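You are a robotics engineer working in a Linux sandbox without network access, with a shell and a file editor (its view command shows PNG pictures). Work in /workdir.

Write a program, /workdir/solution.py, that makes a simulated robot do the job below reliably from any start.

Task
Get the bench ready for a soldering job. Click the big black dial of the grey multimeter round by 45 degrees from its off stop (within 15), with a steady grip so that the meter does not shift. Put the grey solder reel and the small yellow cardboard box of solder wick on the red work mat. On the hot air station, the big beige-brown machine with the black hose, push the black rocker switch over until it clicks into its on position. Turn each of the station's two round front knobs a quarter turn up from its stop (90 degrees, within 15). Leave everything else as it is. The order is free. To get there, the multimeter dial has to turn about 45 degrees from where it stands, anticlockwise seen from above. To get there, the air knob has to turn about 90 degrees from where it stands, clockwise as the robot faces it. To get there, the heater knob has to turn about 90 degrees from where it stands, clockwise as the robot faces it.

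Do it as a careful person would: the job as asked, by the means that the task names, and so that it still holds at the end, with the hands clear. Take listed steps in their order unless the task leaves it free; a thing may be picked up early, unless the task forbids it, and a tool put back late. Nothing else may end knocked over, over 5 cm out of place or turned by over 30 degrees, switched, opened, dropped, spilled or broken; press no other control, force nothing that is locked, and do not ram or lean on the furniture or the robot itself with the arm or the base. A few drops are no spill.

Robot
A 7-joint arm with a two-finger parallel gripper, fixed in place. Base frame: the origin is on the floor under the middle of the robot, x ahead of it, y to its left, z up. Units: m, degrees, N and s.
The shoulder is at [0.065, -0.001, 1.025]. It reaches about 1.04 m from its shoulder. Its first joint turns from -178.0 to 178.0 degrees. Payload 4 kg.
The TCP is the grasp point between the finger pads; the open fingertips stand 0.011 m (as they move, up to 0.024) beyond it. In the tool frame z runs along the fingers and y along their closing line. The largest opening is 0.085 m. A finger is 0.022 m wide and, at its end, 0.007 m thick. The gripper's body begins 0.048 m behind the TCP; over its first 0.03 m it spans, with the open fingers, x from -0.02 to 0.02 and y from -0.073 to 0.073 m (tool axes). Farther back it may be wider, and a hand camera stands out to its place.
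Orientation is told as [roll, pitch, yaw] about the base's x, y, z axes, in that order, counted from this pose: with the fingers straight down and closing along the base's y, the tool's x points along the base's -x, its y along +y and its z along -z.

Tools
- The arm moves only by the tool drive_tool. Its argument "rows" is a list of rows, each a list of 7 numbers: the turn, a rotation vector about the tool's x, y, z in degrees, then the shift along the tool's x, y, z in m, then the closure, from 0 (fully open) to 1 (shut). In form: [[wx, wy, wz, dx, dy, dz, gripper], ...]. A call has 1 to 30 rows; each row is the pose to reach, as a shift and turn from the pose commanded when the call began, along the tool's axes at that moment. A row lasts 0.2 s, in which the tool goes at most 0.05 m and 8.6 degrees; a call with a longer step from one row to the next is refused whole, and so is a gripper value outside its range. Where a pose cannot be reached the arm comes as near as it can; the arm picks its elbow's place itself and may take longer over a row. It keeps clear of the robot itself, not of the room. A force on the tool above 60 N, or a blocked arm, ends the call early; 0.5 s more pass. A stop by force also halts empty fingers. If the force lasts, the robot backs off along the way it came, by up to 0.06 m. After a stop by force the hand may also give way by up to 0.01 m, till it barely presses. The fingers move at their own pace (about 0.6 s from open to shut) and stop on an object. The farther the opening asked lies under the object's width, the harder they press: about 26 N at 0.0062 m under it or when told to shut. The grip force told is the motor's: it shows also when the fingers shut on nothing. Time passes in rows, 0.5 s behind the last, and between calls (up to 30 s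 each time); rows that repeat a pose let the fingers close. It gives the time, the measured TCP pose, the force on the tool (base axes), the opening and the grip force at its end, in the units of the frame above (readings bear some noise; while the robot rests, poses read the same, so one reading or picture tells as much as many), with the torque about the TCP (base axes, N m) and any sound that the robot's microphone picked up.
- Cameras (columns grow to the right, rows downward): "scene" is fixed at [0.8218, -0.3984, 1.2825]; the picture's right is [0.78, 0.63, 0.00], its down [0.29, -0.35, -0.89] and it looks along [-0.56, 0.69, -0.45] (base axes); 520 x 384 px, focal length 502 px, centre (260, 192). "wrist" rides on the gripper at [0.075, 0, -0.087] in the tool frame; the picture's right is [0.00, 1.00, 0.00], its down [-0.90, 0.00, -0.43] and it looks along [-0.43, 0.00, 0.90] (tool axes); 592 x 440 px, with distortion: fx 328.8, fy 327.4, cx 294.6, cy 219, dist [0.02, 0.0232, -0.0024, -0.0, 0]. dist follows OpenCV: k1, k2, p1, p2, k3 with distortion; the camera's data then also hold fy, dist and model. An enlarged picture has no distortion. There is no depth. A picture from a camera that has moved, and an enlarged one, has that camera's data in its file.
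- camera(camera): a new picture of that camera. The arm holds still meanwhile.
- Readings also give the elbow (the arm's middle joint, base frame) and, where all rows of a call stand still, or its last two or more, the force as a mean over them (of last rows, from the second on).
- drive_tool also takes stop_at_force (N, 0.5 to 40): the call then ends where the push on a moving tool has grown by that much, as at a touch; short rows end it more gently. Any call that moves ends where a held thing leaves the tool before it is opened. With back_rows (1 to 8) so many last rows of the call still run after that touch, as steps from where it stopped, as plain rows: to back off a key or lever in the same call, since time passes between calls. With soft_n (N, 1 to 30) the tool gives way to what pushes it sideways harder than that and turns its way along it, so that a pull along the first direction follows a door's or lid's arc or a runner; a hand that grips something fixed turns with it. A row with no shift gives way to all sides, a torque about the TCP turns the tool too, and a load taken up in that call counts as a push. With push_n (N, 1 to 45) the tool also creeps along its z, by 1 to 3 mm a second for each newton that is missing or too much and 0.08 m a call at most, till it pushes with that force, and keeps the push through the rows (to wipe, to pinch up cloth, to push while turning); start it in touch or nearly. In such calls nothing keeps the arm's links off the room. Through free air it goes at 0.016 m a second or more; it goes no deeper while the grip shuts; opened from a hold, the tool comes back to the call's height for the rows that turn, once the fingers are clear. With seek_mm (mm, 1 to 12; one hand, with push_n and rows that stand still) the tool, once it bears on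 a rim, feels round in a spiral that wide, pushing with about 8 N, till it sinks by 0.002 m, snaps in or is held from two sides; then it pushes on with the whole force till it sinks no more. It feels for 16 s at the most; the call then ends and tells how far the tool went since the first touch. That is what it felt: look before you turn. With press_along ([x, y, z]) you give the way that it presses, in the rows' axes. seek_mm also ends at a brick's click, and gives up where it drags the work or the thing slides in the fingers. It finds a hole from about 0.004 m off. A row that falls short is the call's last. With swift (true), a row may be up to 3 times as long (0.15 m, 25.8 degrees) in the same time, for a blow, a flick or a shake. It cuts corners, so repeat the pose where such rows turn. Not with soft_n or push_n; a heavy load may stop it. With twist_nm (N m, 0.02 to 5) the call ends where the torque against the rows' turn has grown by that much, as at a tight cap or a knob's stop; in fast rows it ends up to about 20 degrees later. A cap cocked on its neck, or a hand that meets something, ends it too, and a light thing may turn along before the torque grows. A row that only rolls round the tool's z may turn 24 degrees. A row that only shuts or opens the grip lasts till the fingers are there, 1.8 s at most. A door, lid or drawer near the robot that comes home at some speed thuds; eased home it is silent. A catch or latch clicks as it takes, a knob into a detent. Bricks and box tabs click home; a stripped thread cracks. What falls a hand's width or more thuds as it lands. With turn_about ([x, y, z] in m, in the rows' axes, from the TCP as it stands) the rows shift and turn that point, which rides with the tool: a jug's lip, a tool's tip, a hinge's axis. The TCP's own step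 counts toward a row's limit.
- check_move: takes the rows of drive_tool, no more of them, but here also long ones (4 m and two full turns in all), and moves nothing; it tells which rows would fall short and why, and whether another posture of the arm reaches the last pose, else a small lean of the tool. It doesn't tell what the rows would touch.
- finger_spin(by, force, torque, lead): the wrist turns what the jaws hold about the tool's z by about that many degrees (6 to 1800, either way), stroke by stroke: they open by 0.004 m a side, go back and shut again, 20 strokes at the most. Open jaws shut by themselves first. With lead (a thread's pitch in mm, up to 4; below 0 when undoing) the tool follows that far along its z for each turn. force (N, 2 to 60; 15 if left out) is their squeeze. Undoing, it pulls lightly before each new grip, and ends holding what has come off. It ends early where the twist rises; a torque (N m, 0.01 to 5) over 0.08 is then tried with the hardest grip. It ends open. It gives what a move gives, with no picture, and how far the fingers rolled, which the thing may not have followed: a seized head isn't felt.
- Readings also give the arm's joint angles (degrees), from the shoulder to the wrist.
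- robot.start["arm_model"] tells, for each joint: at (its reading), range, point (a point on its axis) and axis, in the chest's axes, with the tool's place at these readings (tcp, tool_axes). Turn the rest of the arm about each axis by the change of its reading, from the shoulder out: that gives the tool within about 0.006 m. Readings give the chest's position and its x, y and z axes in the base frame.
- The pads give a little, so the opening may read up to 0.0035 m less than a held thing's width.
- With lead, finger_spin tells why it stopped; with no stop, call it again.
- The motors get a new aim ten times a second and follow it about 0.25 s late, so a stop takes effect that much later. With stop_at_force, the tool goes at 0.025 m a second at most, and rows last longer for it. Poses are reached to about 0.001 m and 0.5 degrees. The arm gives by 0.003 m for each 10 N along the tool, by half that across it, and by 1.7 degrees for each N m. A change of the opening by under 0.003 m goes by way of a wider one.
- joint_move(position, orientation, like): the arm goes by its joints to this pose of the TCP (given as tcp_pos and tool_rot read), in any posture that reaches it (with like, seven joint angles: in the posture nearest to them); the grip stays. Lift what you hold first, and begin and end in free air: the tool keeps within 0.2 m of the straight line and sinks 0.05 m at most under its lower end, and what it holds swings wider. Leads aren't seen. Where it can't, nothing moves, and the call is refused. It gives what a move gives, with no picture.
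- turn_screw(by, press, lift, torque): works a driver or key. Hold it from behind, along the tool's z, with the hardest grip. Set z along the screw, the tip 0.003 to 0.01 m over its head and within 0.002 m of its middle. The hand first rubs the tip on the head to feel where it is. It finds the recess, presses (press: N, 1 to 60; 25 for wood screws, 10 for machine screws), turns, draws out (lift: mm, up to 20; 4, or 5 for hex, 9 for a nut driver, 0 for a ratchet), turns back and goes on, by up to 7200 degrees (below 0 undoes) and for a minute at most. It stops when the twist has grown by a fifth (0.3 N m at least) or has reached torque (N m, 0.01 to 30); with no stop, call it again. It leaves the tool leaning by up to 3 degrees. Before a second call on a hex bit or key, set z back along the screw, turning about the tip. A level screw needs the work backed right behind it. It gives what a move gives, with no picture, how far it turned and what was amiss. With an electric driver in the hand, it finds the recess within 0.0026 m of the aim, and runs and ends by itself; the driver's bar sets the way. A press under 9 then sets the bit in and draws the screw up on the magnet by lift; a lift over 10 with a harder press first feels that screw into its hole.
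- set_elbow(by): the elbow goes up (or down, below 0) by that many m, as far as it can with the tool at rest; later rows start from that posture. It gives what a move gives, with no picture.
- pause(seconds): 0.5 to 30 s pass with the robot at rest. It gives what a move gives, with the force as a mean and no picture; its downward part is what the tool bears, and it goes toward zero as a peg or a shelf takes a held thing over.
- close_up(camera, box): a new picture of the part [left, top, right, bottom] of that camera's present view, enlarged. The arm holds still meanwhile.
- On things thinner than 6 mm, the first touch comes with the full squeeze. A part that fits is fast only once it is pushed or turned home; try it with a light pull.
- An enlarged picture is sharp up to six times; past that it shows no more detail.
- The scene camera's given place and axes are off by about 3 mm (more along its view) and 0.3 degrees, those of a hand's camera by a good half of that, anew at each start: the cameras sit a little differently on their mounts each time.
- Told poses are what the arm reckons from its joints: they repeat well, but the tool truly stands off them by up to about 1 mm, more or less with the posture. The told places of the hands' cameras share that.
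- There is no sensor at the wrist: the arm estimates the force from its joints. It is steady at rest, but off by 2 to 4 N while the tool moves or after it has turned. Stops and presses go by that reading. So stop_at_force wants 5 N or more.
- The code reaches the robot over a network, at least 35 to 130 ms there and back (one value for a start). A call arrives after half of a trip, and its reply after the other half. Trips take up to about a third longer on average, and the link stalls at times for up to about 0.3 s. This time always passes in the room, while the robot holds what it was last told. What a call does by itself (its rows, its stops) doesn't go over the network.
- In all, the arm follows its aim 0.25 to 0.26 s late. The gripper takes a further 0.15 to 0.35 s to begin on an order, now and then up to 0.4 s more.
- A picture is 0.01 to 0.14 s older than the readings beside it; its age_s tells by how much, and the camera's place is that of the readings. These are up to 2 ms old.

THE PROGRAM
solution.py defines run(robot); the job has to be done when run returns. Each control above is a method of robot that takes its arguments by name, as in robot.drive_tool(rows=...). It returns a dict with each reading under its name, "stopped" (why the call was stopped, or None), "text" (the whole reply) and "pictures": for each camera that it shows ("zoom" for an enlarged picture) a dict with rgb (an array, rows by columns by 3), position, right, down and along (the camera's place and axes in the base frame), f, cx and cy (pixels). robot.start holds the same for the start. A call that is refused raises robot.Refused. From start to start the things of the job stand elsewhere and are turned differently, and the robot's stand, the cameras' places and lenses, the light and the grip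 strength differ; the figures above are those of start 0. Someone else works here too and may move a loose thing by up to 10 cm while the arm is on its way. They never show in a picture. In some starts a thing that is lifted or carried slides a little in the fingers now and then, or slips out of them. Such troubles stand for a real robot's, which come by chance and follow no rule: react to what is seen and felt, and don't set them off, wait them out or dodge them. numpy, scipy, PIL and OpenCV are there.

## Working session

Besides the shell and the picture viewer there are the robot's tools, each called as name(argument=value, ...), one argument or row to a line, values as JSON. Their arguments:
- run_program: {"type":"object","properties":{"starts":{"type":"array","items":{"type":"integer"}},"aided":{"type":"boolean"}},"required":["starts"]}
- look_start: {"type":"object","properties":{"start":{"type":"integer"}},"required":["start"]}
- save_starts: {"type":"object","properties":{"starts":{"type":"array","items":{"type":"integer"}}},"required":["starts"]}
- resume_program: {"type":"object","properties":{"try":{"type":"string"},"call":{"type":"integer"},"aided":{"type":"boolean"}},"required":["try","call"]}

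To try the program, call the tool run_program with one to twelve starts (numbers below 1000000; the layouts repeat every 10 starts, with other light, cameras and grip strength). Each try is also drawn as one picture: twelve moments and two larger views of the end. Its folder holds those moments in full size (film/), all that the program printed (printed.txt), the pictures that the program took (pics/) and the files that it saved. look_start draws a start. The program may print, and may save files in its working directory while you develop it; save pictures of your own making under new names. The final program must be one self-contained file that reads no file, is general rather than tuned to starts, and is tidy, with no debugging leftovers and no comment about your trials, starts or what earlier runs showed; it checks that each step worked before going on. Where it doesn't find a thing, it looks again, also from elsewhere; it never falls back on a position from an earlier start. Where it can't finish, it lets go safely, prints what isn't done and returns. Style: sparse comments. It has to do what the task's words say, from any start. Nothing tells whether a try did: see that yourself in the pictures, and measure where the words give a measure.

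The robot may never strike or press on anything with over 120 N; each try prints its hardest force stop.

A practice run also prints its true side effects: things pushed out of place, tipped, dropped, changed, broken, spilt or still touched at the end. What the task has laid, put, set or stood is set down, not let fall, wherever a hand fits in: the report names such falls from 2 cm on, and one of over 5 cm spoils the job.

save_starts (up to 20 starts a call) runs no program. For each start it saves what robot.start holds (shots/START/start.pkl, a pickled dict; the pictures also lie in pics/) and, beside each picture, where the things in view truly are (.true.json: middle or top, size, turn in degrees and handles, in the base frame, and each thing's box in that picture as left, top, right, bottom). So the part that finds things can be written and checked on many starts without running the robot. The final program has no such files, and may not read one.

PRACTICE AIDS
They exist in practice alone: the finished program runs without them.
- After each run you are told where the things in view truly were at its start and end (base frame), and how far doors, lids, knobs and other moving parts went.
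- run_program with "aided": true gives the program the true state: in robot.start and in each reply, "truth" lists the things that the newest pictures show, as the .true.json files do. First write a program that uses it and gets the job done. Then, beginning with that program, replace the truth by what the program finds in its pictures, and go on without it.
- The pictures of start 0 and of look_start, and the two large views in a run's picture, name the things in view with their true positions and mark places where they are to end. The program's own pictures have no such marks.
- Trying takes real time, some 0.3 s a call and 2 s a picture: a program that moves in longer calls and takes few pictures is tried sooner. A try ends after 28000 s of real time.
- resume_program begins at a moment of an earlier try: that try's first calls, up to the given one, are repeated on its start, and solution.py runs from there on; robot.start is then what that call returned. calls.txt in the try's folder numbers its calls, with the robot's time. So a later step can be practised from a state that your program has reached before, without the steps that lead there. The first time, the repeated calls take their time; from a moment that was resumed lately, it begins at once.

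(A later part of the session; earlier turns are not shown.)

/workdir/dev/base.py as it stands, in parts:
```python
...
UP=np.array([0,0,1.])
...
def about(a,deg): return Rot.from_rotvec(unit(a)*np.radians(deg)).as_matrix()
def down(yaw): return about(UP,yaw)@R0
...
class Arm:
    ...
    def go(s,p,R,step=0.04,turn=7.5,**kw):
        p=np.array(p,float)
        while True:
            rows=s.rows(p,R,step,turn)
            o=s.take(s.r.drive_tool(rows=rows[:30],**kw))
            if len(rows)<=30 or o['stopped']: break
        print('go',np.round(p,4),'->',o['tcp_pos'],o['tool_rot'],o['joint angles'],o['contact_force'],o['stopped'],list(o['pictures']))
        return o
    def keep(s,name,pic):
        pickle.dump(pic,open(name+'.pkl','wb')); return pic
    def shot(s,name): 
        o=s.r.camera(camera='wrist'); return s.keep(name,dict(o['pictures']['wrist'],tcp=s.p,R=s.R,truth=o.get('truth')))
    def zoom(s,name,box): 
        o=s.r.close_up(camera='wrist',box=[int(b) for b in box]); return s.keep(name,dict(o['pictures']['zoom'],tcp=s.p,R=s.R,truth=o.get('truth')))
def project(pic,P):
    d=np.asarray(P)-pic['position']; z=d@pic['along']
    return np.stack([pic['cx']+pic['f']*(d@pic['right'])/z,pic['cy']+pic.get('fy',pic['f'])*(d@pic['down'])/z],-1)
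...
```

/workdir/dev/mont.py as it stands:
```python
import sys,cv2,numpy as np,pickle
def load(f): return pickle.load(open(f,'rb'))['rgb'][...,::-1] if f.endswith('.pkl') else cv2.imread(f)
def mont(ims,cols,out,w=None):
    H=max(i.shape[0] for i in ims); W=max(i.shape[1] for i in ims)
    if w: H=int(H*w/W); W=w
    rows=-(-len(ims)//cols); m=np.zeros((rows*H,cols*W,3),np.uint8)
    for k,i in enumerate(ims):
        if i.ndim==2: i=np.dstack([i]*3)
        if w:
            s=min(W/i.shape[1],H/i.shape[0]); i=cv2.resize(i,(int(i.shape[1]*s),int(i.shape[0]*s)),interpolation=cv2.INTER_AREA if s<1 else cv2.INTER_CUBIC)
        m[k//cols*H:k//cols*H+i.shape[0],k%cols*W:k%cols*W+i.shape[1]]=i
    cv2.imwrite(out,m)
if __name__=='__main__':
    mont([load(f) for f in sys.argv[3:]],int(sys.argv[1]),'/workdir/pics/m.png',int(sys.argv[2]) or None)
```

```bash
cd /workdir/runs/004_start10; cut -c1-330 printed.txt | sed "s/('hot air station power switch'/('sw'/; s/'mean force: .*\]'//" | grep -v "^grip.*0.028" | cut -c1-230; python3 ../../dev/mont.py 3 640 air_sc.pkl air_sc2.pkl air_in.pkl heat_sc.pkl heat_sc2.pkl heat_in.pkl sw0z.pkl sw_sc.pkl endz.pkl
```

```text
jm 4.1 [0.3491, 0.4762, 1.0044] [0.1, -37.1, 48.4] J [41.8, 18.4, -28.1, 107.7, 46.2, 26.6, 125.9] F [-0.5, 0.4, -0.6] T [0.0, -0.02, 0.02] w 0.0852 0.1 []
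grip 5.7 [0.3488, 0.4763, 1.0042] [0.1, -37.0, 48.4] J [41.9, 18.4, -28.0, 107.8, 46.2, 26.6, 125.9] F [0.5, 0.3, 0.2] T [-0.02, 0.15, 0.15] w 0.0276 0.1 []
go err [-0.2 -0.1 -0.2] 7.5 [0.3514, 0.5854, 0.8465] [-18.8, -35.3, 59.8] J [70.4, 45.5, -9.2, 93.7, 75.1, 34.9, 96.1] F [-0.1, 1.4, -0.1] T [-0.08, -0.04, 0.01] w 0.0276 0.0 []
go err [1.  0.9 0.3] 8.3 [0.3748, 0.599, 0.8162] [-18.3, -35.7, 59.6] J [69.4, 50.1, -7.5, 90.6, 78.2, 32.0, 94.0] F [-0.8, -0.1, 1.1] T [-0.03, -0.02, 0.23] w 0.0276 0.0 []
go err [-0.5 -1.1 -0.6] 9.2 [0.3733, 0.597, 0.8153] [-18.3, -35.7, 59.6] J [69.5, 49.9, -7.3, 91.1, 78.6, 31.8, 93.4] F [-0.6, -0.1, -0.2] T [-0.05, 0.07, 0.08] w 0.0276 0.1 []
air_pre [('sw', -11.0, [0.443, 0.586, 0.843]), ('air knob', 0.0, [0.402, 0.617, 0.784]), ('heater knob', 0.0, [0.443, 0.582, 0.784]), ('white car charger', None, [0.446, 0.534, 0.77])]
go err [-0.1  0.1 -0.2] 11.2 [0.3847, 0.6044, 0.8002] [-18.8, -35.3, 59.8] J [68.9, 52.5, -7.1, 88.4, 78.5, 31.7, 94.7] F [-0.3, 1.1, 0.1] T [-0.07, -0.19, -0.07] w 0.0276 0.1 []
air_in [('sw', -11.0, [0.443, 0.586, 0.843]), ('air knob', 0.0, [0.402, 0.617, 0.784]), ('heater knob', 0.0, [0.443, 0.582, 0.784]), ('white car charger', None, [0.446, 0.534, 0.77]), ('long white cable', None, [0.508, 0.563, 0.80
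grip 12.7 [0.3848, 0.6041, 0.8006] [-18.8, -35.3, 59.8] J [68.8, 52.5, -7.1, 88.5, 78.5, 31.6, 94.7] F [-0.2, 0.1, 0.7] T [-0.14, -0.31, -0.09] w 0.0187 30.1 []
swing 14.9 [0.3912, 0.5979, 0.801] [18.1, -35.7, 38.1] J [42.3, 52.3, -25.9, 97.3, 121.3, 12.2, 54.1] F [-0.2, -2.4, 3.2] T [-0.08, -0.17, 0.02] w 0.0187 29.9 []
grip 16.3 [0.391, 0.599, 0.7999] [18.1, -35.7, 38.1] J [42.5, 52.5, -25.9, 97.1, 121.2, 12.2, 54.3] F [-0.9, -0.7, 2.1] T [0.0, -0.18, -0.01] w 0.0276 0.1 []
air0 [('sw', -11.0, [0.443, 0.586, 0.843]), ('air knob', 29.1, [0.402, 0.617, 0.784]), ('heater knob', 0.0, [0.443, 0.582, 0.784]), ('white car charger', None, [0.446, 0.534, 0.77]), ('long white cable', None, [0.508, 0.563, 0.802
swing 18.8 [0.3849, 0.6041, 0.7998] [-18.5, -35.4, 59.8] J [71.9, 52.1, -1.7, 88.8, 74.9, 28.0, 95.9] F [-0.6, 0.7, -0.7] T [0.03, -0.23, -0.08] w 0.0276 0.1 []
go err [-0.1  0.7  0.7] 19.6 [0.3847, 0.605, 0.8011] [-18.5, -35.4, 59.6] J [71.9, 52.1, -1.9, 88.6, 74.6, 28.2, 96.1] F [-0.8, -0.1, -0.4] T [-0.04, -0.33, 0.11] w 0.0276 0.0 []
grip 20.9 [0.385, 0.6045, 0.8013] [-19.0, -35.7, 59.9] J [72.5, 52.1, -1.2, 88.9, 75.4, 28.2, 94.9] F [0.0, -0.5, 0.1] T [0.0, -0.28, 0.08] w 0.0187 29.9 []
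swing 23.1 [0.3917, 0.5981, 0.8018] [18.1, -35.8, 37.7] J [73.9, 50.4, 24.4, 98.7, 67.9, -21.5, 85.0] F [1.8, -1.2, 2.6] T [-0.15, -0.3, 0.02] w 0.0187 29.7 []
air1 [('sw', -11.0, [0.443, 0.586, 0.843]), ('air knob', 60.4, [0.402, 0.617, 0.784]), ('heater knob', 0.0, [0.443, 0.582, 0.784]), ('white car charger', None, [0.446, 0.534, 0.77]), ('long white cable', None, [0.508, 0.563, 0.802
swing 26.9 [0.3848, 0.6047, 0.8014] [-19.1, -35.6, 59.9] J [104.5, 65.7, 58.9, 90.1, 116.3, -22.1, 26.6] F [0.3, 0.5, -0.8] T [0.05, -0.17, -0.14] w 0.0283 0.1 []
go err [ 0.6 -0.4 -0.5] 27.7 [0.3854, 0.6039, 0.7999] [-18.2, -35.6, 59.4] J [103.8, 65.2, 57.9, 90.4, 115.6, -21.6, 27.6] F [-1.3, 0.0, -0.6] T [-0.03, -0.44, 0.04] w 0.0283 0.1 []
grip 28.7 [0.3851, 0.6035, 0.7998] [-18.2, -35.6, 59.4] J [103.8, 65.1, 57.8, 90.5, 115.5, -21.4, 27.7] F [-1.8, 1.2, -0.7] T [-0.12, -0.32, -0.11] w 0.0192 30.3 []
swing 31.0 [0.3915, 0.5981, 0.8001] [18.7, -35.4, 37.6] J [74.7, 51.0, 26.4, 98.6, 69.2, -23.8, 82.9] F [1.4, -2.2, 1.6] T [0.18, -0.04, 0.3] w 0.0192 30.0 []
air2 [('sw', -11.0, [0.443, 0.586, 0.843]), ('air knob', 90.0, [0.402, 0.617, 0.784]), ('heater knob', 0.0, [0.443, 0.582, 0.784]), ('white car charger', None, [0.446, 0.534, 0.77]), ('long white cable', None, [0.508, 0.563, 0.802
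go err [-0.   0.2  0.9] 33.4 [0.3742, 0.5573, 0.8541] [18.8, -35.5, 37.1] J [75.1, 41.0, 26.4, 106.8, 73.5, -22.1, 82.1] F [1.1, -0.6, 0.9] T [-0.03, 0.04, 0.09] w 0.0281 0.0 []
go err [-0.2  0.2  0.8] 36.5 [0.3762, 0.5638, 0.838] [-41.2, -29.4, 72.2] J [117.2, 75.9, 76.3, 91.7, 130.0, -31.2, 15.3] F [-0.9, 2.2, -1.2] T [-0.11, -0.41, -0.32] w 0.0281 0.2 []
go err [ 0.6 -0.6  0.1] 37.6 [0.4067, 0.5689, 0.8111] [-41.2, -29.5, 72.2] J [112.6, 78.0, 73.4, 89.2, 128.0, -28.3, 16.6] F [-1.3, 2.5, -1.1] T [-0.16, -0.45, -0.26] w 0.0281 0.0 []
go err [-0.4  0.5 -0.6] 38.5 [0.4057, 0.57, 0.8104] [-41.1, -29.4, 71.6] J [112.7, 78.5, 74.0, 88.5, 128.3, -29.3, 15.4] F [-1.4, 1.6, -2.0] T [-0.04, -0.36, -0.21] w 0.0281 0.1 []
heat_pre [('sw', -11.0, [0.443, 0.586, 0.843]), ('air knob', 90.0, [0.402, 0.617, 0.784]), ('heater knob', 0.0, [0.443, 0.582, 0.784]), ('white car charger', None, [0.446, 0.534, 0.77]), ('long white cable', None, [0.508, 0.563, 0
go err [-0.4 -0.1  0.1] 40.3 [0.4205, 0.5724, 0.798] [-41.5, -29.6, 72.3] J [110.7, 79.4, 72.5, 87.6, 127.3, -27.1, 16.6] F [0.3, -0.1, 0.5] T [0.06, -0.07, -0.05] w 0.0281 0.0 []
heat_in [('sw', -11.0, [0.443, 0.586, 0.843]), ('air knob', 90.0, [0.402, 0.617, 0.784]), ('heater knob', 0.0, [0.443, 0.582, 0.784]), ('white car charger', None, [0.446, 0.534, 0.77]), ('long white cable', None, [0.508, 0.563, 0.
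grip 41.9 [0.4208, 0.5719, 0.798] [-41.5, -29.7, 72.3] J [110.6, 79.3, 72.3, 87.7, 127.2, -26.9, 16.7] F [0.5, -0.2, 1.1] T [-0.03, 0.0, -0.1] w 0.0187 30.2 []
swing 43.7 [0.4252, 0.5679, 0.8011] [-15.5, -36.5, 58.0] J [90.7, 55.8, 41.0, 95.8, 112.1, -8.7, 43.7] F [0.7, -3.5, 2.6] T [0.06, 0.1, 0.25] w 0.0187 29.8 []
heat0 [('sw', -11.0, [0.443, 0.586, 0.843]), ('air knob', 90.0, [0.402, 0.617, 0.784]), ('heater knob', 21.6, [0.443, 0.582, 0.784]), ('white car charger', None, [0.447, 0.533, 0.77]), ('long white cable', None, [0.508, 0.563, 0.8
swing 47.2 [0.4212, 0.5718, 0.7981] [-41.3, -29.6, 72.2] J [110.5, 79.3, 72.4, 87.7, 126.7, -27.1, 17.2] F [-0.1, -0.3, -0.6] T [-0.02, -0.34, 0.06] w 0.0283 0.1 []
go err [-0.1  0.5  0.1] 48.0 [0.4208, 0.573, 0.798] [-41.2, -29.7, 72.2] J [110.5, 79.3, 72.5, 87.6, 126.7, -27.2, 17.0] F [0.1, -0.3, 0.2] T [0.04, -0.25, 0.07] w 0.0283 0.2 []
grip 49.3 [0.4211, 0.5731, 0.7987] [-41.3, -29.7, 71.7] J [110.6, 79.7, 73.0, 87.1, 127.0, -28.0, 16.2] F [1.6, -0.4, 1.3] T [-0.05, -0.19, -0.03] w 0.0187 29.7 []
swing 51.1 [0.4258, 0.5689, 0.8017] [-15.7, -36.2, 57.9] J [92.1, 56.8, 43.5, 95.3, 111.3, -10.7, 43.3] F [2.5, -2.2, 2.8] T [-0.1, 0.03, -0.11] w 0.0187 29.5 []
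grip 52.4 [0.4253, 0.5692, 0.8006] [-15.7, -36.2, 57.9] J [92.0, 56.9, 43.3, 95.3, 111.2, -10.5, 43.4] F [1.5, -1.0, 1.5] T [-0.05, 0.16, 0.19] w 0.0276 0.1 []
heat1 [('sw', -11.0, [0.443, 0.586, 0.843]), ('air knob', 90.0, [0.402, 0.617, 0.784]), ('heater knob', 44.0, [0.443, 0.582, 0.784]), ('white car charger', None, [0.447, 0.533, 0.77]), ('long white cable', None, [0.508, 0.563, 0.8
swing 54.3 [0.4209, 0.5726, 0.7983] [-41.5, -29.6, 72.3] J [110.7, 79.7, 72.8, 87.5, 126.7, -27.4, 16.9] F [0.2, -0.7, 0.4] T [-0.01, 0.01, 0.0] w 0.0276 0.0 []
go err [ 0.2  0.4 -0.8] 55.1 [0.4211, 0.5729, 0.7971] [-41.0, -29.4, 71.6] J [110.4, 79.8, 73.1, 86.8, 126.9, -28.6, 16.3] F [0.2, -0.5, -0.2] T [0.15, -0.21, 0.12] w 0.0276 0.0 []
grip 56.4 [0.4216, 0.5722, 0.7979] [-41.1, -29.4, 71.5] J [110.5, 79.8, 73.2, 86.9, 126.9, -28.6, 16.2] F [0.5, -0.5, 2.1] T [0.11, -0.06, -0.16] w 0.0192 29.5 []
swing 58.2 [0.4258, 0.5681, 0.8007] [-15.3, -36.0, 57.7] J [91.8, 56.7, 43.5, 95.3, 110.5, -11.2, 44.1] F [3.2, -2.7, 2.6] T [0.07, 0.08, 0.14] w 0.0187 29.7 []
grip 59.6 [0.4254, 0.5686, 0.7992] [-15.3, -36.0, 57.7] J [91.9, 56.9, 43.4, 95.3, 110.4, -11.1, 44.1] F [1.0, -1.4, 1.1] T [0.15, 0.11, 0.12] w 0.0276 0.1 []
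heat2 [('sw', -11.0, [0.443, 0.586, 0.843]), ('air knob', 90.0, [0.402, 0.617, 0.784]), ('heater knob', 68.2, [0.443, 0.582, 0.784]), ('white car charger', None, [0.448, 0.533, 0.77]), ('long white cable', None, [0.508, 0.563, 0.8
swing 61.8 [0.4212, 0.5729, 0.797] [-40.9, -29.3, 71.5] J [110.4, 79.8, 73.2, 86.8, 126.7, -28.7, 16.5] F [1.0, -0.6, 0.5] T [0.08, -0.05, 0.06] w 0.0276 0.1 []
go err [ 0.2 -0.5 -0.1] 62.6 [0.4211, 0.572, 0.7978] [-41.4, -29.6, 72.2] J [110.7, 79.6, 72.8, 87.6, 126.5, -27.5, 17.1] F [1.4, 0.1, -0.5] T [-0.05, -0.07, 0.08] w 0.0276 0.2 []
grip 63.8 [0.4212, 0.5717, 0.7978] [-41.4, -29.5, 72.3] J [110.7, 79.6, 72.8, 87.7, 126.4, -27.4, 17.3] F [0.6, -1.2, 0.3] T [0.05, -0.01, 0.1] w 0.0187 29.5 []
swing 65.6 [0.4255, 0.568, 0.801] [-15.9, -36.4, 58.4] J [91.5, 56.4, 42.3, 95.7, 110.5, -9.5, 44.9] F [1.5, -2.5, 2.2] T [-0.18, -0.09, 0.04] w 0.0187 29.5 []
heat3 [('sw', -11.0, [0.443, 0.586, 0.843]), ('air knob', 90.0, [0.403, 0.617, 0.784]), ('heater knob', 90.3, [0.443, 0.582, 0.784]), ('white car charger', None, [0.448, 0.533, 0.77]), ('long white cable', None, [0.508, 0.563, 0.8
go err [0.2 0.3 0.1] 68.3 [0.3885, 0.5443, 0.8547] [-15.5, -36.2, 58.1] J [100.9, 50.4, 51.7, 102.5, 115.1, -14.5, 39.9] F [0.7, -0.9, 1.3] T [0.01, 0.16, 0.1] w 0.0283 0.1 []
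grip 69.6 [0.3881, 0.5441, 0.8547] [-15.6, -36.2, 58.2] J [101.0, 50.5, 51.8, 102.5, 115.1, -14.5, 39.8] F [0.4, -0.5, 1.6] T [-0.06, -0.05, 0.04] w 0.0 21.3 []
go err [ 0.7 -0.3  0.7] 71.7 [0.3923, 0.5265, 0.8596] [-0.2, -45.3, 48.8] J [53.9, 39.2, -12.5, 113.6, 136.3, 23.8, 36.4] F [2.5, -0.5, 1.6] T [-0.06, 0.27, 0.11] w 0.0 21.5 []
go err [-0.3  0.7 -1.4] 72.8 [0.4177, 0.5575, 0.8575] [0.2, -44.7, 48.4] J [56.4, 41.6, -7.5, 105.6, 131.2, 17.2, 41.3] F [2.2, -2.3, 1.3] T [0.14, 0.22, 0.27] w 0.0 22.0 []
go err [-0.  -0.7  0.2] 73.6 [0.418, 0.5561, 0.8591] [0.1, -44.8, 48.4] J [56.2, 41.4, -7.6, 105.8, 131.3, 17.4, 41.2] F [1.1, -1.1, 1.6] T [-0.03, 0.06, 0.19] w 0.0 21.4 []
go err [-3.5 -3.8  1.2] 78.0 [0.4265, 0.5665, 0.8601] [-0.2, -45.2, 48.6] J [57.1, 42.3, -6.1, 103.5, 129.9, 16.3, 42.6] F [-0.1, -1.2, -0.6] T [0.12, 0.1, -0.05] w 0.0 21.6 ['heard: click', "stopped in row 18: the force on the to
sw [('sw', 11.0, [0.443, 0.586, 0.844]), ('air knob', 90.0, [0.403, 0.617, 0.784]), ('heater knob', 90.3, [0.443, 0.582, 0.784]), ('white car charger', None, [0.448, 0.533, 0.77]), ('long white cable', None, [0.508, 0.563, 0.802])
go err [ 0.3  0.5 -0.3] 79.3 [0.3919, 0.5273, 0.8586] [0.2, -45.0, 48.3] J [53.4, 39.4, -13.2, 113.3, 135.2, 23.8, 37.3] F [0.9, 0.1, -0.4] T [-0.04, 0.05, -0.06] w 0.0 21.6 []
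grip 80.9 [0.3922, 0.5265, 0.8581] [0.2, -44.9, 48.5] J [53.2, 39.4, -13.3, 113.3, 135.4, 23.6, 37.5] F [-0.1, -0.1, -0.7] T [0.11, 0.09, 0.02] w 0.0852 0.0 []
go err [-0.8  0.3 -0.4] 81.9 [0.3549, 0.5218, 0.8851] [0.2, -44.9, 48.5] J [59.1, 34.0, -10.9, 116.4, 127.3, 22.8, 40.6] F [1.6, -0.8, 0.4] T [0.19, 0.22, 0.17] w 0.0852 0.0 []
```

View /workdir/pics/m.png

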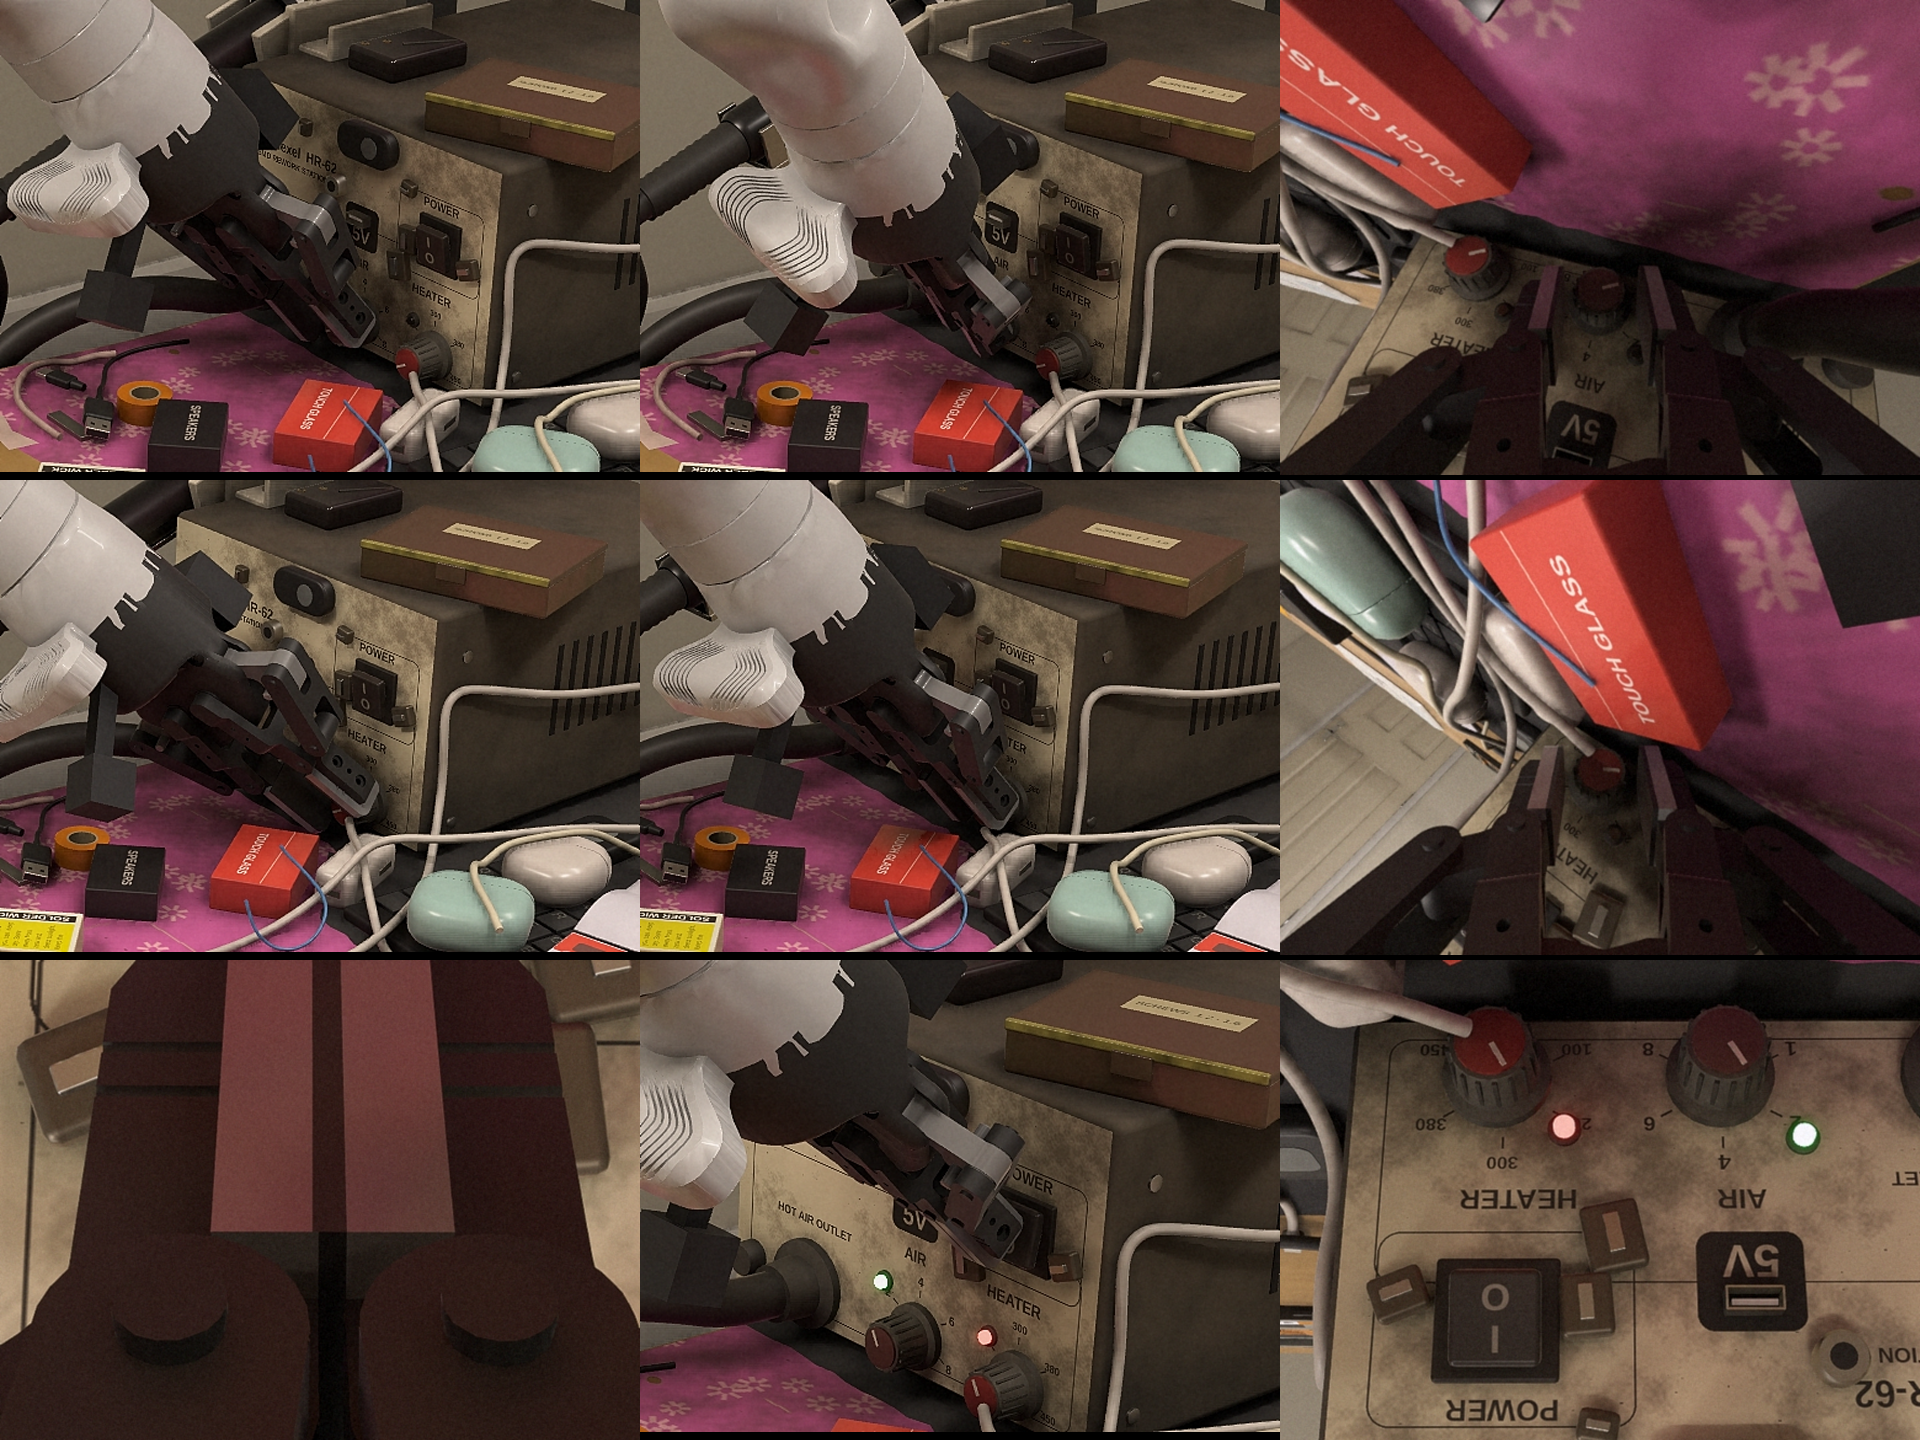

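```bash
cd /workdir; cat > dev/ex4.py <<'E'
def run(robot):
    a=Arm(robot)
    T={t['name']:t for t in robot.start['truth']}
    def like(p,yaw):
        az=np.degrees(np.arctan2(p[1],p[0]-0.06)); return [float(az),25,0,85,0,70,float((yaw-az)%360-180)]
    def now(tag):
        o=robot.camera(camera='wrist'); print(tag,[(t['name'],t.get('now'),t['centre'],t.get('yaw'),t.get('tilt')) for t in o['truth'] if t['name'] in('multimeter','multimeter dial','solder reel','yellow solder wick box')])
        a.keep(tag,dict(o['pictures']['wrist'],tcp=a.p,R=a.R)); T.update({t['name']:t for t in o['truth']})
    for i,az in enumerate((85,60,35,10)):
        p=about(UP,az)@[0.42,0,1.1]+[0.06,0,0]
        if i==0: a.jm(p,down(az-90),like(p,az-90))
        else: a.go(p,down(az-90))
        a.shot(f'sv{i}'); a.zoom(f'sv{i}a',[0,0,296,264]); a.zoom(f'sv{i}b',[296,0,592,264])
    c=np.array(T['multimeter dial']['pivot'])
    a.jm(c+[0,0,0.25],down(40),like(c,40))
    a.go(c+[0,0,0.10],down(40)); p=a.shot('d0'); u,v=project(p,c); a.zoom('d0z',[u-80,v-60,u+80,v+60])
    a.go(c+[0,0,0.10]+0.05*a.R[:,0],down(40)); p=a.shot('d1'); u,v=project(p,c); a.zoom('d1z',[u-80,v-60,u+80,v+60])
    a.grip(0.02)
    a.go(c+[0,0,0.05],down(40)); a.go(c+[0,0,0.05],down(40)); now('d2')
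    a.go(c+[0,0,0.020],down(40),step=0.002,stop_at_force=6); now('d3')
    a.go(c+[0,0,0.0255],down(40),step=0.002)
    a.grip(0); now('d4'); a.sc('d_sc',c,50)
    for i in range(3): a.swing(c,UP,15,per=3); now('d5%d'%i)
    a.grip(0.02); now('d6')
    a.go(c+[0,0,0.10],down(40)); a.grip(0.085);p=a.shot('d7'); u,v=project(p,c); a.zoom('d7z',[u-80,v-60,u+80,v+60])
    a.go(c+[0,0,0.25],down(40))
    m=np.array(T['red work mat']['top'])
    a.jm(m+[0,0,0.25],down(-45),like(m,-45)); now('m0')
    a.go(m+[0,0,0.06],down(-45)); now('m1'); a.zoom('m1z',[120,200,472,400]); a.zoom('m1l',[130,250,230,350]); a.zoom('m1r',[360,250,460,350])
    for name,off,w in(('solder reel',0.04,0.038),('yellow solder wick box',-0.04,0.04)):
        t=T[name]; c=np.array(t['centre']); c[2]=0.76
        az=np.degrees(np.arctan2(c[1],c[0]-0.06))
        yaw=az-45 if 'reel' in name else az-190+(t['yaw']+90-az+190)%180
        a.go(a.p*[1,1,0]+[0,0,0.9],a.R)
        a.go(c+[0,0,0.14],down(yaw)); now(name[:3]+'0'); p=a.shot('x'); u,v=project(p,c+[0,0,.03]); a.zoom(name[:3]+'z',[u-80,v-60,u+80,v+60])
        c=np.array(T[name]['centre']); c[2]=0.76
        a.grip(w+0.025)
        a.go(c+[0,0,0.07],down(yaw)); now(name[:3]+'1')
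        a.go(c+[0,0,0.027],down(yaw),step=0.005,stop_at_force=8)
        a.grip(0); a.sc(name[:3]+'_sc',c,50)
        a.go(c+[0,0,0.055],down(yaw),step=0.01); now(name[:3]+'2')
        g=m+off*about(UP,-45)[:,0]
        a.go(g+[0,0,0.053],down(yaw),step=0.02); now(name[:3]+'3')
        a.go(g+[0,0,0.020],down(yaw),step=0.002,stop_at_force=6)
        a.grip(w+0.025); now(name[:3]+'4')
        a.go(g+[0,0,0.14],down(yaw)); a.grip(0.085)
    now('fin')
E
cat dev/base.py dev/ex4.py > solution.py
```

```text
(no output)
```

run_program(
  starts=[1],
  aided=true,
)

```text
start 1: the program ran to its end; ended at 111 s after 94 calls; force stops 0; side effects: none; picture: runs/005_start1/film.png
truly, at the start (base frame, m): multimeter dial middle [0.683, 0.011, 0.801], turned to 0.0 degrees (shut 0.0, open 225.0); solder reel middle [0.347, 0.452, 0.778], turned -48.0 degrees; red work mat top [0.502, 0.206, 0.762], turned -45.0 degrees; yellow solder wick box middle [0.321, 0.361, 0.769], turned 9.0 degrees; hot air station power switch middle [0.549, 0.551, 0.843], turned to -11.0 degrees (shut -11.0, open 11.0); air knob middle [0.508, 0.582, 0.784], turned to 0.0 degrees (shut 0.0, open 240.0); heater knob middle [0.549, 0.547, 0.784], turned to 0.0 degrees (shut 0.0, open 240.0)
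truly, at the end (base frame, m): multimeter dial middle [0.683, 0.011, 0.801], turned to 44.8 degrees (shut 0.0, open 225.0); solder reel middle [0.531, 0.178, 0.78], turned -48.0 degrees; red work mat top [0.502, 0.207, 0.762], turned -45.0 degrees; yellow solder wick box middle [0.254, 0.412, 0.769], turned 15.0 degrees; hot air station power switch middle [0.549, 0.551, 0.843], turned to -11.0 degrees (shut -11.0, open 11.0); air knob middle [0.508, 0.582, 0.784], turned to 0.0 degrees (shut 0.0, open 240.0); heater knob middle [0.549, 0.547, 0.784], turned to 0.0 degrees (shut 0.0, open 240.0); red rubber work mat middle [0.533, 0.23, 0.761], turned -45.0 degrees; blue-grey rag middle [0.606, 0.177, 0.775], its own corners [[0.539, 0.227, 0.775], [0.623, 0.102, 0.778], [0.682, 0.126, 0.769], [0.575, 0.259, 0.77]], 86% lying open; red hook probe middle [0.577, 0.339, 0.768], turned -55.0 degrees; white phone battery middle [0.624, 0.291, 0.782], turned -119.0 degrees; looped white cable middle [0.628, 0.196, 0.771]; flux tin middle [0.647, 0.2, 0.768], turned -45.0 degrees; red tape liner middle [0.552, 0.388, 0.762], turned -114.0 degrees; graphite strip middle [0.585, 0.374, 0.761], turned -26.0 degrees; cut-off black USB plug middle [0.577, 0.397, 0.768], turned 134.0 degrees
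truly, parts that move: multimeter dial turns from 0 (shut) to 225 (open) degrees: 0 at the start, 0 to 45.1 on the way, 44.8 at the end; hot air station power switch turns from -11 (shut) to 11 (open) degrees: -11 at the start, -11 to -11 on the way, -11 at the end; air knob turns from 0 (shut) to 240 (open) degrees: 0 at the start, 0 to 0 on the way, 0 at the end; heater knob turns from 0 (shut) to 240 (open) degrees: 0 at the start, 0 to 0 on the way, 0 at the end; multimeter hold button slides from 0 (shut) to 2 (open) mm: -0 at the start, -0 to -0 on the way, -0 at the end; multimeter light button slides from 0 (shut) to 2 (open) mm: -0 at the start, -0 to -0 on the way, -0 at the end; left mouse button turns from 0 (shut) to 1 (open) degrees: -0 at the start, -0 to -0 on the way, -0 at the end; mouse wheel turns from 0 (shut) to 360 (open) degrees: 0 at the start, 0 to 0 on the way, 0 at the end
, 44.8, [0.683, 0.011, 0.801], None, None), ('solder reel', None, [0.531, 0.178, 0.78], -48.0, 0), ('yellow solder wick box', None, [0.303, 0.375, 0.769], 9.0, 0)]
go err [-1.   0.  -0.3] 96.8 [0.32, 0.361, 0.7867] [-0.2, -0.1, -80.7] J [54.9, 38.8, 1.2, 105.8, -1.4, 35.6, 46.5] F [-0.3, -1.3, -1.0] T [0.18, 0.11, 0.21] w 0.0648 0.1 []
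grip 98.2 [0.3198, 0.3612, 0.7872] [-0.1, -0.1, -80.7] J [55.0, 38.7, 1.3, 105.9, -1.4, 35.6, 46.4] F [-0.6, -1.0, -1.0] T [0.13, 0.05, 0.13] w 0.0 29.6 ['mean force: [-0.63, -1.12, -1.09]']
go err [ 0.5  0.3 -0.2] 99.6 [0.3215, 0.3613, 0.8148] [0.0, 0.0, -81.2] J [54.8, 35.7, 1.3, 104.7, -1.2, 39.7, 45.9] F [-1.0, 0.0, -1.4] T [0.06, -0.13, -0.09] w 0.0 29.4 []
yel2 [('multimeter dial', 44.8, [0.683, 0.011, 0.801], None, None), ('solder reel', None, [0.531, 0.178, 0.78], -48.0, 0), ('yellow solder wick box', None, [0.254, 0.412, 0.769], 15.0, 0)]
go err [ 0.1  0.2 -0.2] 102.4 [0.4738, 0.2345, 0.8148] [-0.1, 0.0, -81.2] J [29.5, 38.5, 0.3, 98.5, -0.4, 43.1, 69.8] F [-1.3, 0.5, -0.9] T [-0.13, -0.11, -0.04] w 0.0 29.7 []
yel3 [('multimeter dial', 44.8, [0.683, 0.011, 0.801], None, None), ('solder reel', None, [0.531, 0.178, 0.78], -48.0, 0), ('yellow solder wick box', None, [0.254, 0.412, 0.769], 15.0, 0)]
go err [-0.5 -0.4  3.2] 106.8 [0.4732, 0.2339, 0.7852] [-0.1, -0.1, -80.7] J [29.4, 41.5, 0.0, 99.8, 0.0, 38.9, 69.9] F [0.4, -1.0, 1.8] T [0.23, 0.07, 0.24] w 0.0 26.5 ["stopped in row 17: the force on the tool changed by as much as was asked; the commanded pose now lies on the row's line, as far along as the tool got"]
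grip 108.4 [0.473, 0.2341, 0.7856] [-0.1, 0.0, -80.7] J [29.4, 41.4, 0.0, 99.8, 0.0, 38.9, 69.9] F [0.5, -1.1, 0.4] T [0.28, 0.03, 0.2] w 0.0648 0.0 ['mean force: [0.48, -1.03, 0.92]']
yel4 [('multimeter dial', 44.8, [0.683, 0.011, 0.801], None, None), ('solder reel', None, [0.531, 0.178, 0.78], -48.0, 0), ('yellow solder wick box', None, [0.254, 0.412, 0.769], 15.0, 0)]
go err [-0.   0.   0.3] 109.8 [0.4737, 0.2343, 0.9023] [0.2, 0.1, -81.2] J [28.7, 30.5, -1.0, 93.4, 0.6, 55.8, 68.9] F [0.5, -0.8, -0.5] T [0.1, 0.1, 0.07] w 0.0648 0.0 []
grip 111.0 [0.4738, 0.234, 0.9021] [0.2, 0.0, -81.2] J [28.7, 30.5, -1.0, 93.4, 0.6, 55.9, 68.9] F [0.2, -1.0, 0.3] T [0.14, 0.07, 0.16] w 0.0848 0.0 ['mean force: [0.28, -0.91, 0.18]']
fin [('multimeter dial', 44.8, [0.683, 0.011, 0.801], None, None), ('solder reel', None, [0.531, 0.178, 0.78], -48.0, 0), ('yellow solder wick box', None, [0.254, 0.412, 0.769], 15.0, 0)]
```

```bash
cd /workdir/runs/005_start1; cat printed.txt | sed "s/'mean force: .*\]'//; s/multimeter/mm/g; s/yellow solder wick //; s/, None//g; s/J \[[^]]*\]//" | cut -c1-210 | sed -n '5,62p'; python3 ../../dev/mont.py 4 480 sv0.pkl sv1.pkl sv2.pkl sv3.pkl d0z.pkl d1z.pkl d2.pkl d7z.pkl m0.pkl m1.pkl m1z.pkl m1l.pkl solz.pkl sol1.pkl sol2.pkl sol_sc.pkl; python3 -c "
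import pickle
for f in 'sv0a m1z m1l'.split(): p=pickle.load(open(f+'.pkl','rb'));print(p['rgb'].shape,p['f'],p['cx'],p['cy'])"
```

```text
jm 22.0 [0.6829, 0.0114, 1.0502] [0.1, 0.1, 40.2]  F [1.7, -1.9, 0.3] T [-0.24, 0.56, 0.01] w 0.0853 0.1 []
go err [ 0.1 -0.8  0.8] 23.4 [0.6831, 0.0102, 0.9008] [0.0, -0.3, 39.7]  F [-0.1, -1.6, 0.1] T [0.0, 0.3, 0.04] w 0.0853 0.5 []
go err [ 0.4 -0.3 -0. ] 24.7 [0.6449, -0.0212, 0.8997] [-0.4, -0.1, 40.2]  F [1.9, -1.2, 0.1] T [-0.13, 0.47, 0.05] w 0.0853 0.0 []
grip 26.6 [0.6446, -0.0201, 0.8987] [-0.4, 0.1, 40.2]  F [1.5, -1.6, 0.4] T [-0.07, 0.27, 0.07] w 0.02 0.2 []
go err [ 0.  -0.4 -0.4] 27.7 [0.683, 0.0106, 0.8496] [0.2, 0.4, 40.1]  F [1.1, -1.2, -0.7] T [-0.15, 0.34, 0.07] w 0.02 0.1 []
go err [-0.4 -0.5 -0. ] 28.6 [0.6826, 0.0105, 0.85] [0.0, -0.2, 39.6]  F [1.2, -1.5, 0.0] T [-0.14, 0.38, 0.04] w 0.02 0.0 []
d2 [('mm dial', 0.0, [0.683, 0.011, 0.801]), ('solder reel', [0.347, 0.452, 0.778], -48.0, 0), ('box', [0.321, 0.361, 0.769], 9.0, 0), ('mm', [0.688, 0.016, 0.787], -50.0, 0)]
go err [0.8 0.1 4. ] 32.5 [0.6838, 0.0111, 0.824] [-0.1, -0.2, 40.1]  F [-0.6, -0.6, 5.4] T [-0.03, 0.18, 0.12] w 0.02 0.1 []
d3 [('mm dial', -0.0, [0.683, 0.011, 0.801]), ('solder reel', [0.347, 0.452, 0.778], -48.0, 0), ('box', [0.321, 0.361, 0.769], 9.0, 0), ('mm', [0.688, 0.016, 0.787], -50.0, 0)]
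go err [ 0.7  0.3 -1.5] 33.5 [0.6837, 0.0113, 0.824] [-0.1, 0.1, 40.1]  F [1.2, -0.3, 4.0] T [0.01, 0.11, 0.11] w 0.02 0.0 []
grip 34.7 [0.6835, 0.0104, 0.8244] [0.2, -0.1, 40.1]  F [1.1, 0.2, 5.2] T [-0.17, 0.47, 0.14] w 0.008 36.7 []
d4 [('mm dial', 0.1, [0.683, 0.011, 0.801]), ('solder reel', [0.347, 0.452, 0.778], -48.0, 0), ('box', [0.321, 0.361, 0.769], 9.0, 0), ('mm', [0.689, 0.015, 0.787], -50.0, 0)]
swing 36.6 [0.683, 0.0109, 0.8244] [-0.1, 0.0, 55.2]  F [0.8, -1.1, 4.8] T [-0.05, 0.28, 0.06] w 0.008 36.2 []
d50 [('mm dial', 15.2, [0.683, 0.011, 0.801]), ('solder reel', [0.347, 0.452, 0.778], -48.0, 0), ('box', [0.321, 0.361, 0.769], 9.0, 0), ('mm', [0.688, 0.015, 0.787], -50.0, 0)]
swing 38.4 [0.6829, 0.0111, 0.8243] [0.0, 0.0, 69.9]  F [0.8, 0.0, 3.5] T [0.01, -0.01, 0.05] w 0.008 36.7 ['heard: click']
d51 [('mm dial', 29.9, [0.683, 0.011, 0.801]), ('solder reel', [0.347, 0.452, 0.778], -48.0, 0), ('box', [0.321, 0.361, 0.769], 9.0, 0), ('mm', [0.688, 0.015, 0.787], -50.0, 0)]
swing 40.1 [0.6827, 0.0112, 0.8243] [0.0, 0.1, 85.1]  F [0.4, 0.1, 4.2] T [0.0, -0.07, 0.11] w 0.008 37.0 ['heard: click']
d52 [('mm dial', 45.1, [0.683, 0.011, 0.801]), ('solder reel', [0.347, 0.452, 0.778], -48.0, 0), ('box', [0.321, 0.361, 0.769], 9.0, 0), ('mm', [0.688, 0.015, 0.787], -50.0, 0)]
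grip 42.2 [0.6833, 0.0113, 0.824] [-0.1, 0.0, 85.2]  F [1.9, 0.6, 3.6] T [-0.09, 0.03, 0.08] w 0.0195 0.1 []
d6 [('mm dial', 45.0, [0.683, 0.011, 0.801]), ('solder reel', [0.347, 0.452, 0.778], -48.0, 0), ('box', [0.321, 0.361, 0.769], 9.0, 0), ('mm', [0.688, 0.015, 0.787], -50.0, 0)]
go err [ 0.2  0.4 -1.5] 44.4 [0.6832, 0.0114, 0.8985] [0.2, 0.3, 40.0]  F [0.5, 0.2, 0.0] T [0.19, 0.2, -0.05] w 0.0195 0.1 []
grip 46.1 [0.6835, 0.0109, 0.8982] [0.2, 0.4, 40.0]  F [-0.1, 0.2, 0.2] T [0.14, 0.11, 0.0] w 0.0845 0.1 []
go err [-0.9  0.1  0.3] 47.8 [0.6821, 0.0111, 1.0503] [-0.1, -0.2, 39.9]  F [0.7, -1.0, -1.7] T [0.21, 0.2, 0.0] w 0.0845 0.0 []
jm 61.1 [0.502, 0.2061, 1.0122] [0.2, 0.1, -45.1]  F [1.0, -0.7, 0.3] T [0.32, 0.11, -0.06] w 0.0845 0.0 []
m0 [('mm dial', 44.8, [0.683, 0.011, 0.801]), ('solder reel', [0.347, 0.452, 0.778], -48.0, 0), ('box', [0.321, 0.361, 0.769], 9.0, 0)]
go err [-0.6 -0.8 -0.4] 62.9 [0.5014, 0.2052, 0.8216] [-0.2, 0.2, -45.0]  F [0.3, -0.2, 0.7] T [0.1, 0.05, 0.09] w 0.0845 0.0 []
m1 [('mm dial', 44.8, [0.683, 0.011, 0.801]), ('solder reel', [0.347, 0.452, 0.778], -48.0, 0), ('box', [0.321, 0.361, 0.769], 9.0, 0)]
go err [ 0.1 -0.1  0.2] 64.5 [0.5015, 0.2051, 0.9002] [0.0, 0.1, -45.0]  F [-0.1, 0.3, -0.4] T [-0.02, 0.01, 0.12] w 0.0845 0.0 []
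go err [-0.9 -0.2 -1.4] 66.7 [0.3461, 0.4518, 0.8986] [-0.7, 0.1, 12.7]  F [0.0, -0.2, 0.0] T [0.37, 0.04, 0.15] w 0.0845 0.1 []
sol0 [('mm dial', 44.8, [0.683, 0.011, 0.801]), ('solder reel', [0.347, 0.452, 0.778], -48.0, 0), ('box', [0.321, 0.361, 0.769], 9.0, 0)]
grip 68.3 [0.3464, 0.4522, 0.8988] [-0.5, 0.2, 12.6]  F [-1.0, 0.1, 0.1] T [0.32, -0.18, 0.18] w 0.0635 0.0 []
go err [0.7 0.3 0.9] 69.3 [0.3477, 0.4523, 0.8309] [0.2, -0.1, 12.6]  F [-0.8, -0.3, 0.3] T [0.19, -0.07, -0.09] w 0.0635 0.0 []
sol1 [('mm dial', 44.8, [0.683, 0.011, 0.801]), ('solder reel', [0.347, 0.452, 0.778], -48.0, 0), ('box', [0.321, 0.361, 0.769], 9.0, 0)]
go err [-0.3 -0.1 -0.4] 71.9 [0.3467, 0.4519, 0.7866] [0.3, 0.0, 12.6]  F [-0.1, 0.8, 1.3] T [0.0, -0.11, 0.14] w 0.0635 0.1 []
grip 73.8 [0.3468, 0.4523, 0.7866] [0.1, -0.1, 12.5]  F [-0.2, 0.0, 0.5] T [0.08, -0.16, 0.17] w 0.0387 36.4 []
go err [-0.5 -0.4 -0.1] 75.2 [0.3465, 0.4516, 0.8149] [0.1, -0.1, 12.5]  F [-0.1, 0.6, -1.3] T [0.04, -0.11, -0.12] w 0.0387 36.4 []
sol2 [('mm dial', 44.8, [0.683, 0.011, 0.801]), ('solder reel', [0.347, 0.452, 0.807], -48.0, 0), ('box', [0.321, 0.361, 0.769], 9.0, 0)]
go err [1.9 1.  0.3] 79.4 [0.5322, 0.1787, 0.8153] [-0.3, 0.3, 12.6]  F [0.7, 1.4, -0.4] T [-0.12, 0.08, -0.08] w 0.0387 36.5 []
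sol3 [('mm dial', 44.8, [0.683, 0.011, 0.801]), ('solder reel', [0.532, 0.179, 0.807], -48.0, 1), ('box', [0.321, 0.361, 0.769], 9.0, 0)]
go err [-0.2 -0.   6.4] 83.5 [0.5301, 0.1777, 0.7884] [0.0, 0.0, 13.0]  F [-1.4, -0.6, -1.0] T [-0.03, -0.19, 0.26] w 0.0387 37.0 ["stopped in row 17: the force on the tool changed by as much as was asked; the 
grip 84.7 [0.5301, 0.1777, 0.7884] [0.0, 0.0, 13.0]  F [-1.1, -0.3, -1.4] T [0.02, -0.25, 0.24] w 0.0628 0.0 []
sol4 [('mm dial', 44.8, [0.683, 0.011, 0.801]), ('solder reel', [0.531, 0.178, 0.78], -48.0, 0), ('box', [0.321, 0.361, 0.769], 9.0, 0)]
go err [0.  0.1 0.2] 86.1 [0.5303, 0.1778, 0.9022] [-0.1, 0.0, 12.5]  F [-1.6, -0.6, 0.1] T [0.15, -0.3, 0.15] w 0.0628 0.1 []
grip 87.5 [0.53, 0.1776, 0.9017] [-0.1, 0.0, 12.5]  F [-1.1, -0.5, 0.0] T [0.1, -0.23, 0.21] w 0.0848 0.1 []
go err [0.2 0.2 0.3] 88.3 [0.5302, 0.1778, 0.9003] [-0.1, 0.0, 12.5]  F [-1.2, -0.7, 0.3] T [0.18, -0.16, 0.3] w 0.0848 0.2 []
go err [0.1 0.7 0.6] 91.6 [0.3211, 0.3617, 0.9006] [0.1, 0.3, -81.4]  F [1.6, -1.5, -0.9] T [-0.11, 0.15, 0.33] w 0.0848 0.1 []
yel0 [('mm dial', 44.8, [0.683, 0.011, 0.801]), ('solder reel', [0.531, 0.178, 0.78], -48.0, 0), ('box', [0.321, 0.361, 0.769], 9.0, 0)]
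grip 93.2 [0.3211, 0.3614, 0.9004] [0.0, 0.3, -81.1]  F [1.7, -1.5, -0.9] T [-0.12, 0.2, 0.34] w 0.0648 0.0 []
go err [ 0.9 -0.4  0.4] 94.2 [0.3219, 0.3606, 0.8304] [0.2, -0.1, -81.1]  F [2.0, -1.5, 0.7] T [-0.21, 0.17, 0.1] w 0.0648 0.1 []
yel1 [('mm dial', 44.8, [0.683, 0.011, 0.801]), ('solder reel', [0.531, 0.178, 0.78], -48.0, 0), ('box', [0.303, 0.375, 0.769], 9.0, 0)]
go err [-1.   0.  -0.3] 96.8 [0.32, 0.361, 0.7867] [-0.2, -0.1, -80.7]  F [-0.3, -1.3, -1.0] T [0.18, 0.11, 0.21] w 0.0648 0.1 []
grip 98.2 [0.3198, 0.3612, 0.7872] [-0.1, -0.1, -80.7]  F [-0.6, -1.0, -1.0] T [0.13, 0.05, 0.13] w 0.0 29.6 []
go err [ 0.5  0.3 -0.2] 99.6 [0.3215, 0.3613, 0.8148] [0.0, 0.0, -81.2]  F [-1.0, 0.0, -1.4] T [0.06, -0.13, -0.09] w 0.0 29.4 []
yel2 [('mm dial', 44.8, [0.683, 0.011, 0.801]), ('solder reel', [0.531, 0.178, 0.78], -48.0, 0), ('box', [0.254, 0.412, 0.769], 15.0, 0)]
go err [ 0.1  0.2 -0.2] 102.4 [0.4738, 0.2345, 0.8148] [-0.1, 0.0, -81.2]  F [-1.3, 0.5, -0.9] T [-0.13, -0.11, -0.04] w 0.0 29.7 []
yel3 [('mm dial', 44.8, [0.683, 0.011, 0.801]), ('solder reel', [0.531, 0.178, 0.78], -48.0, 0), ('box', [0.254, 0.412, 0.769], 15.0, 0)]
go err [-0.5 -0.4  3.2] 106.8 [0.4732, 0.2339, 0.7852] [-0.1, -0.1, -80.7]  F [0.4, -1.0, 1.8] T [0.23, 0.07, 0.24] w 0.0 26.5 ["stopped in row 17: the force on the tool changed by as much as was asked; the com
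grip 108.4 [0.473, 0.2341, 0.7856] [-0.1, 0.0, -80.7]  F [0.5, -1.1, 0.4] T [0.28, 0.03, 0.2] w 0.0648 0.0 []
(444, 592, 3) 558.6 503.6 367.1
(444, 592, 3) 557.3 293.6 84.7
(444, 592, 3) 1458.0 801.5 -138.4
```

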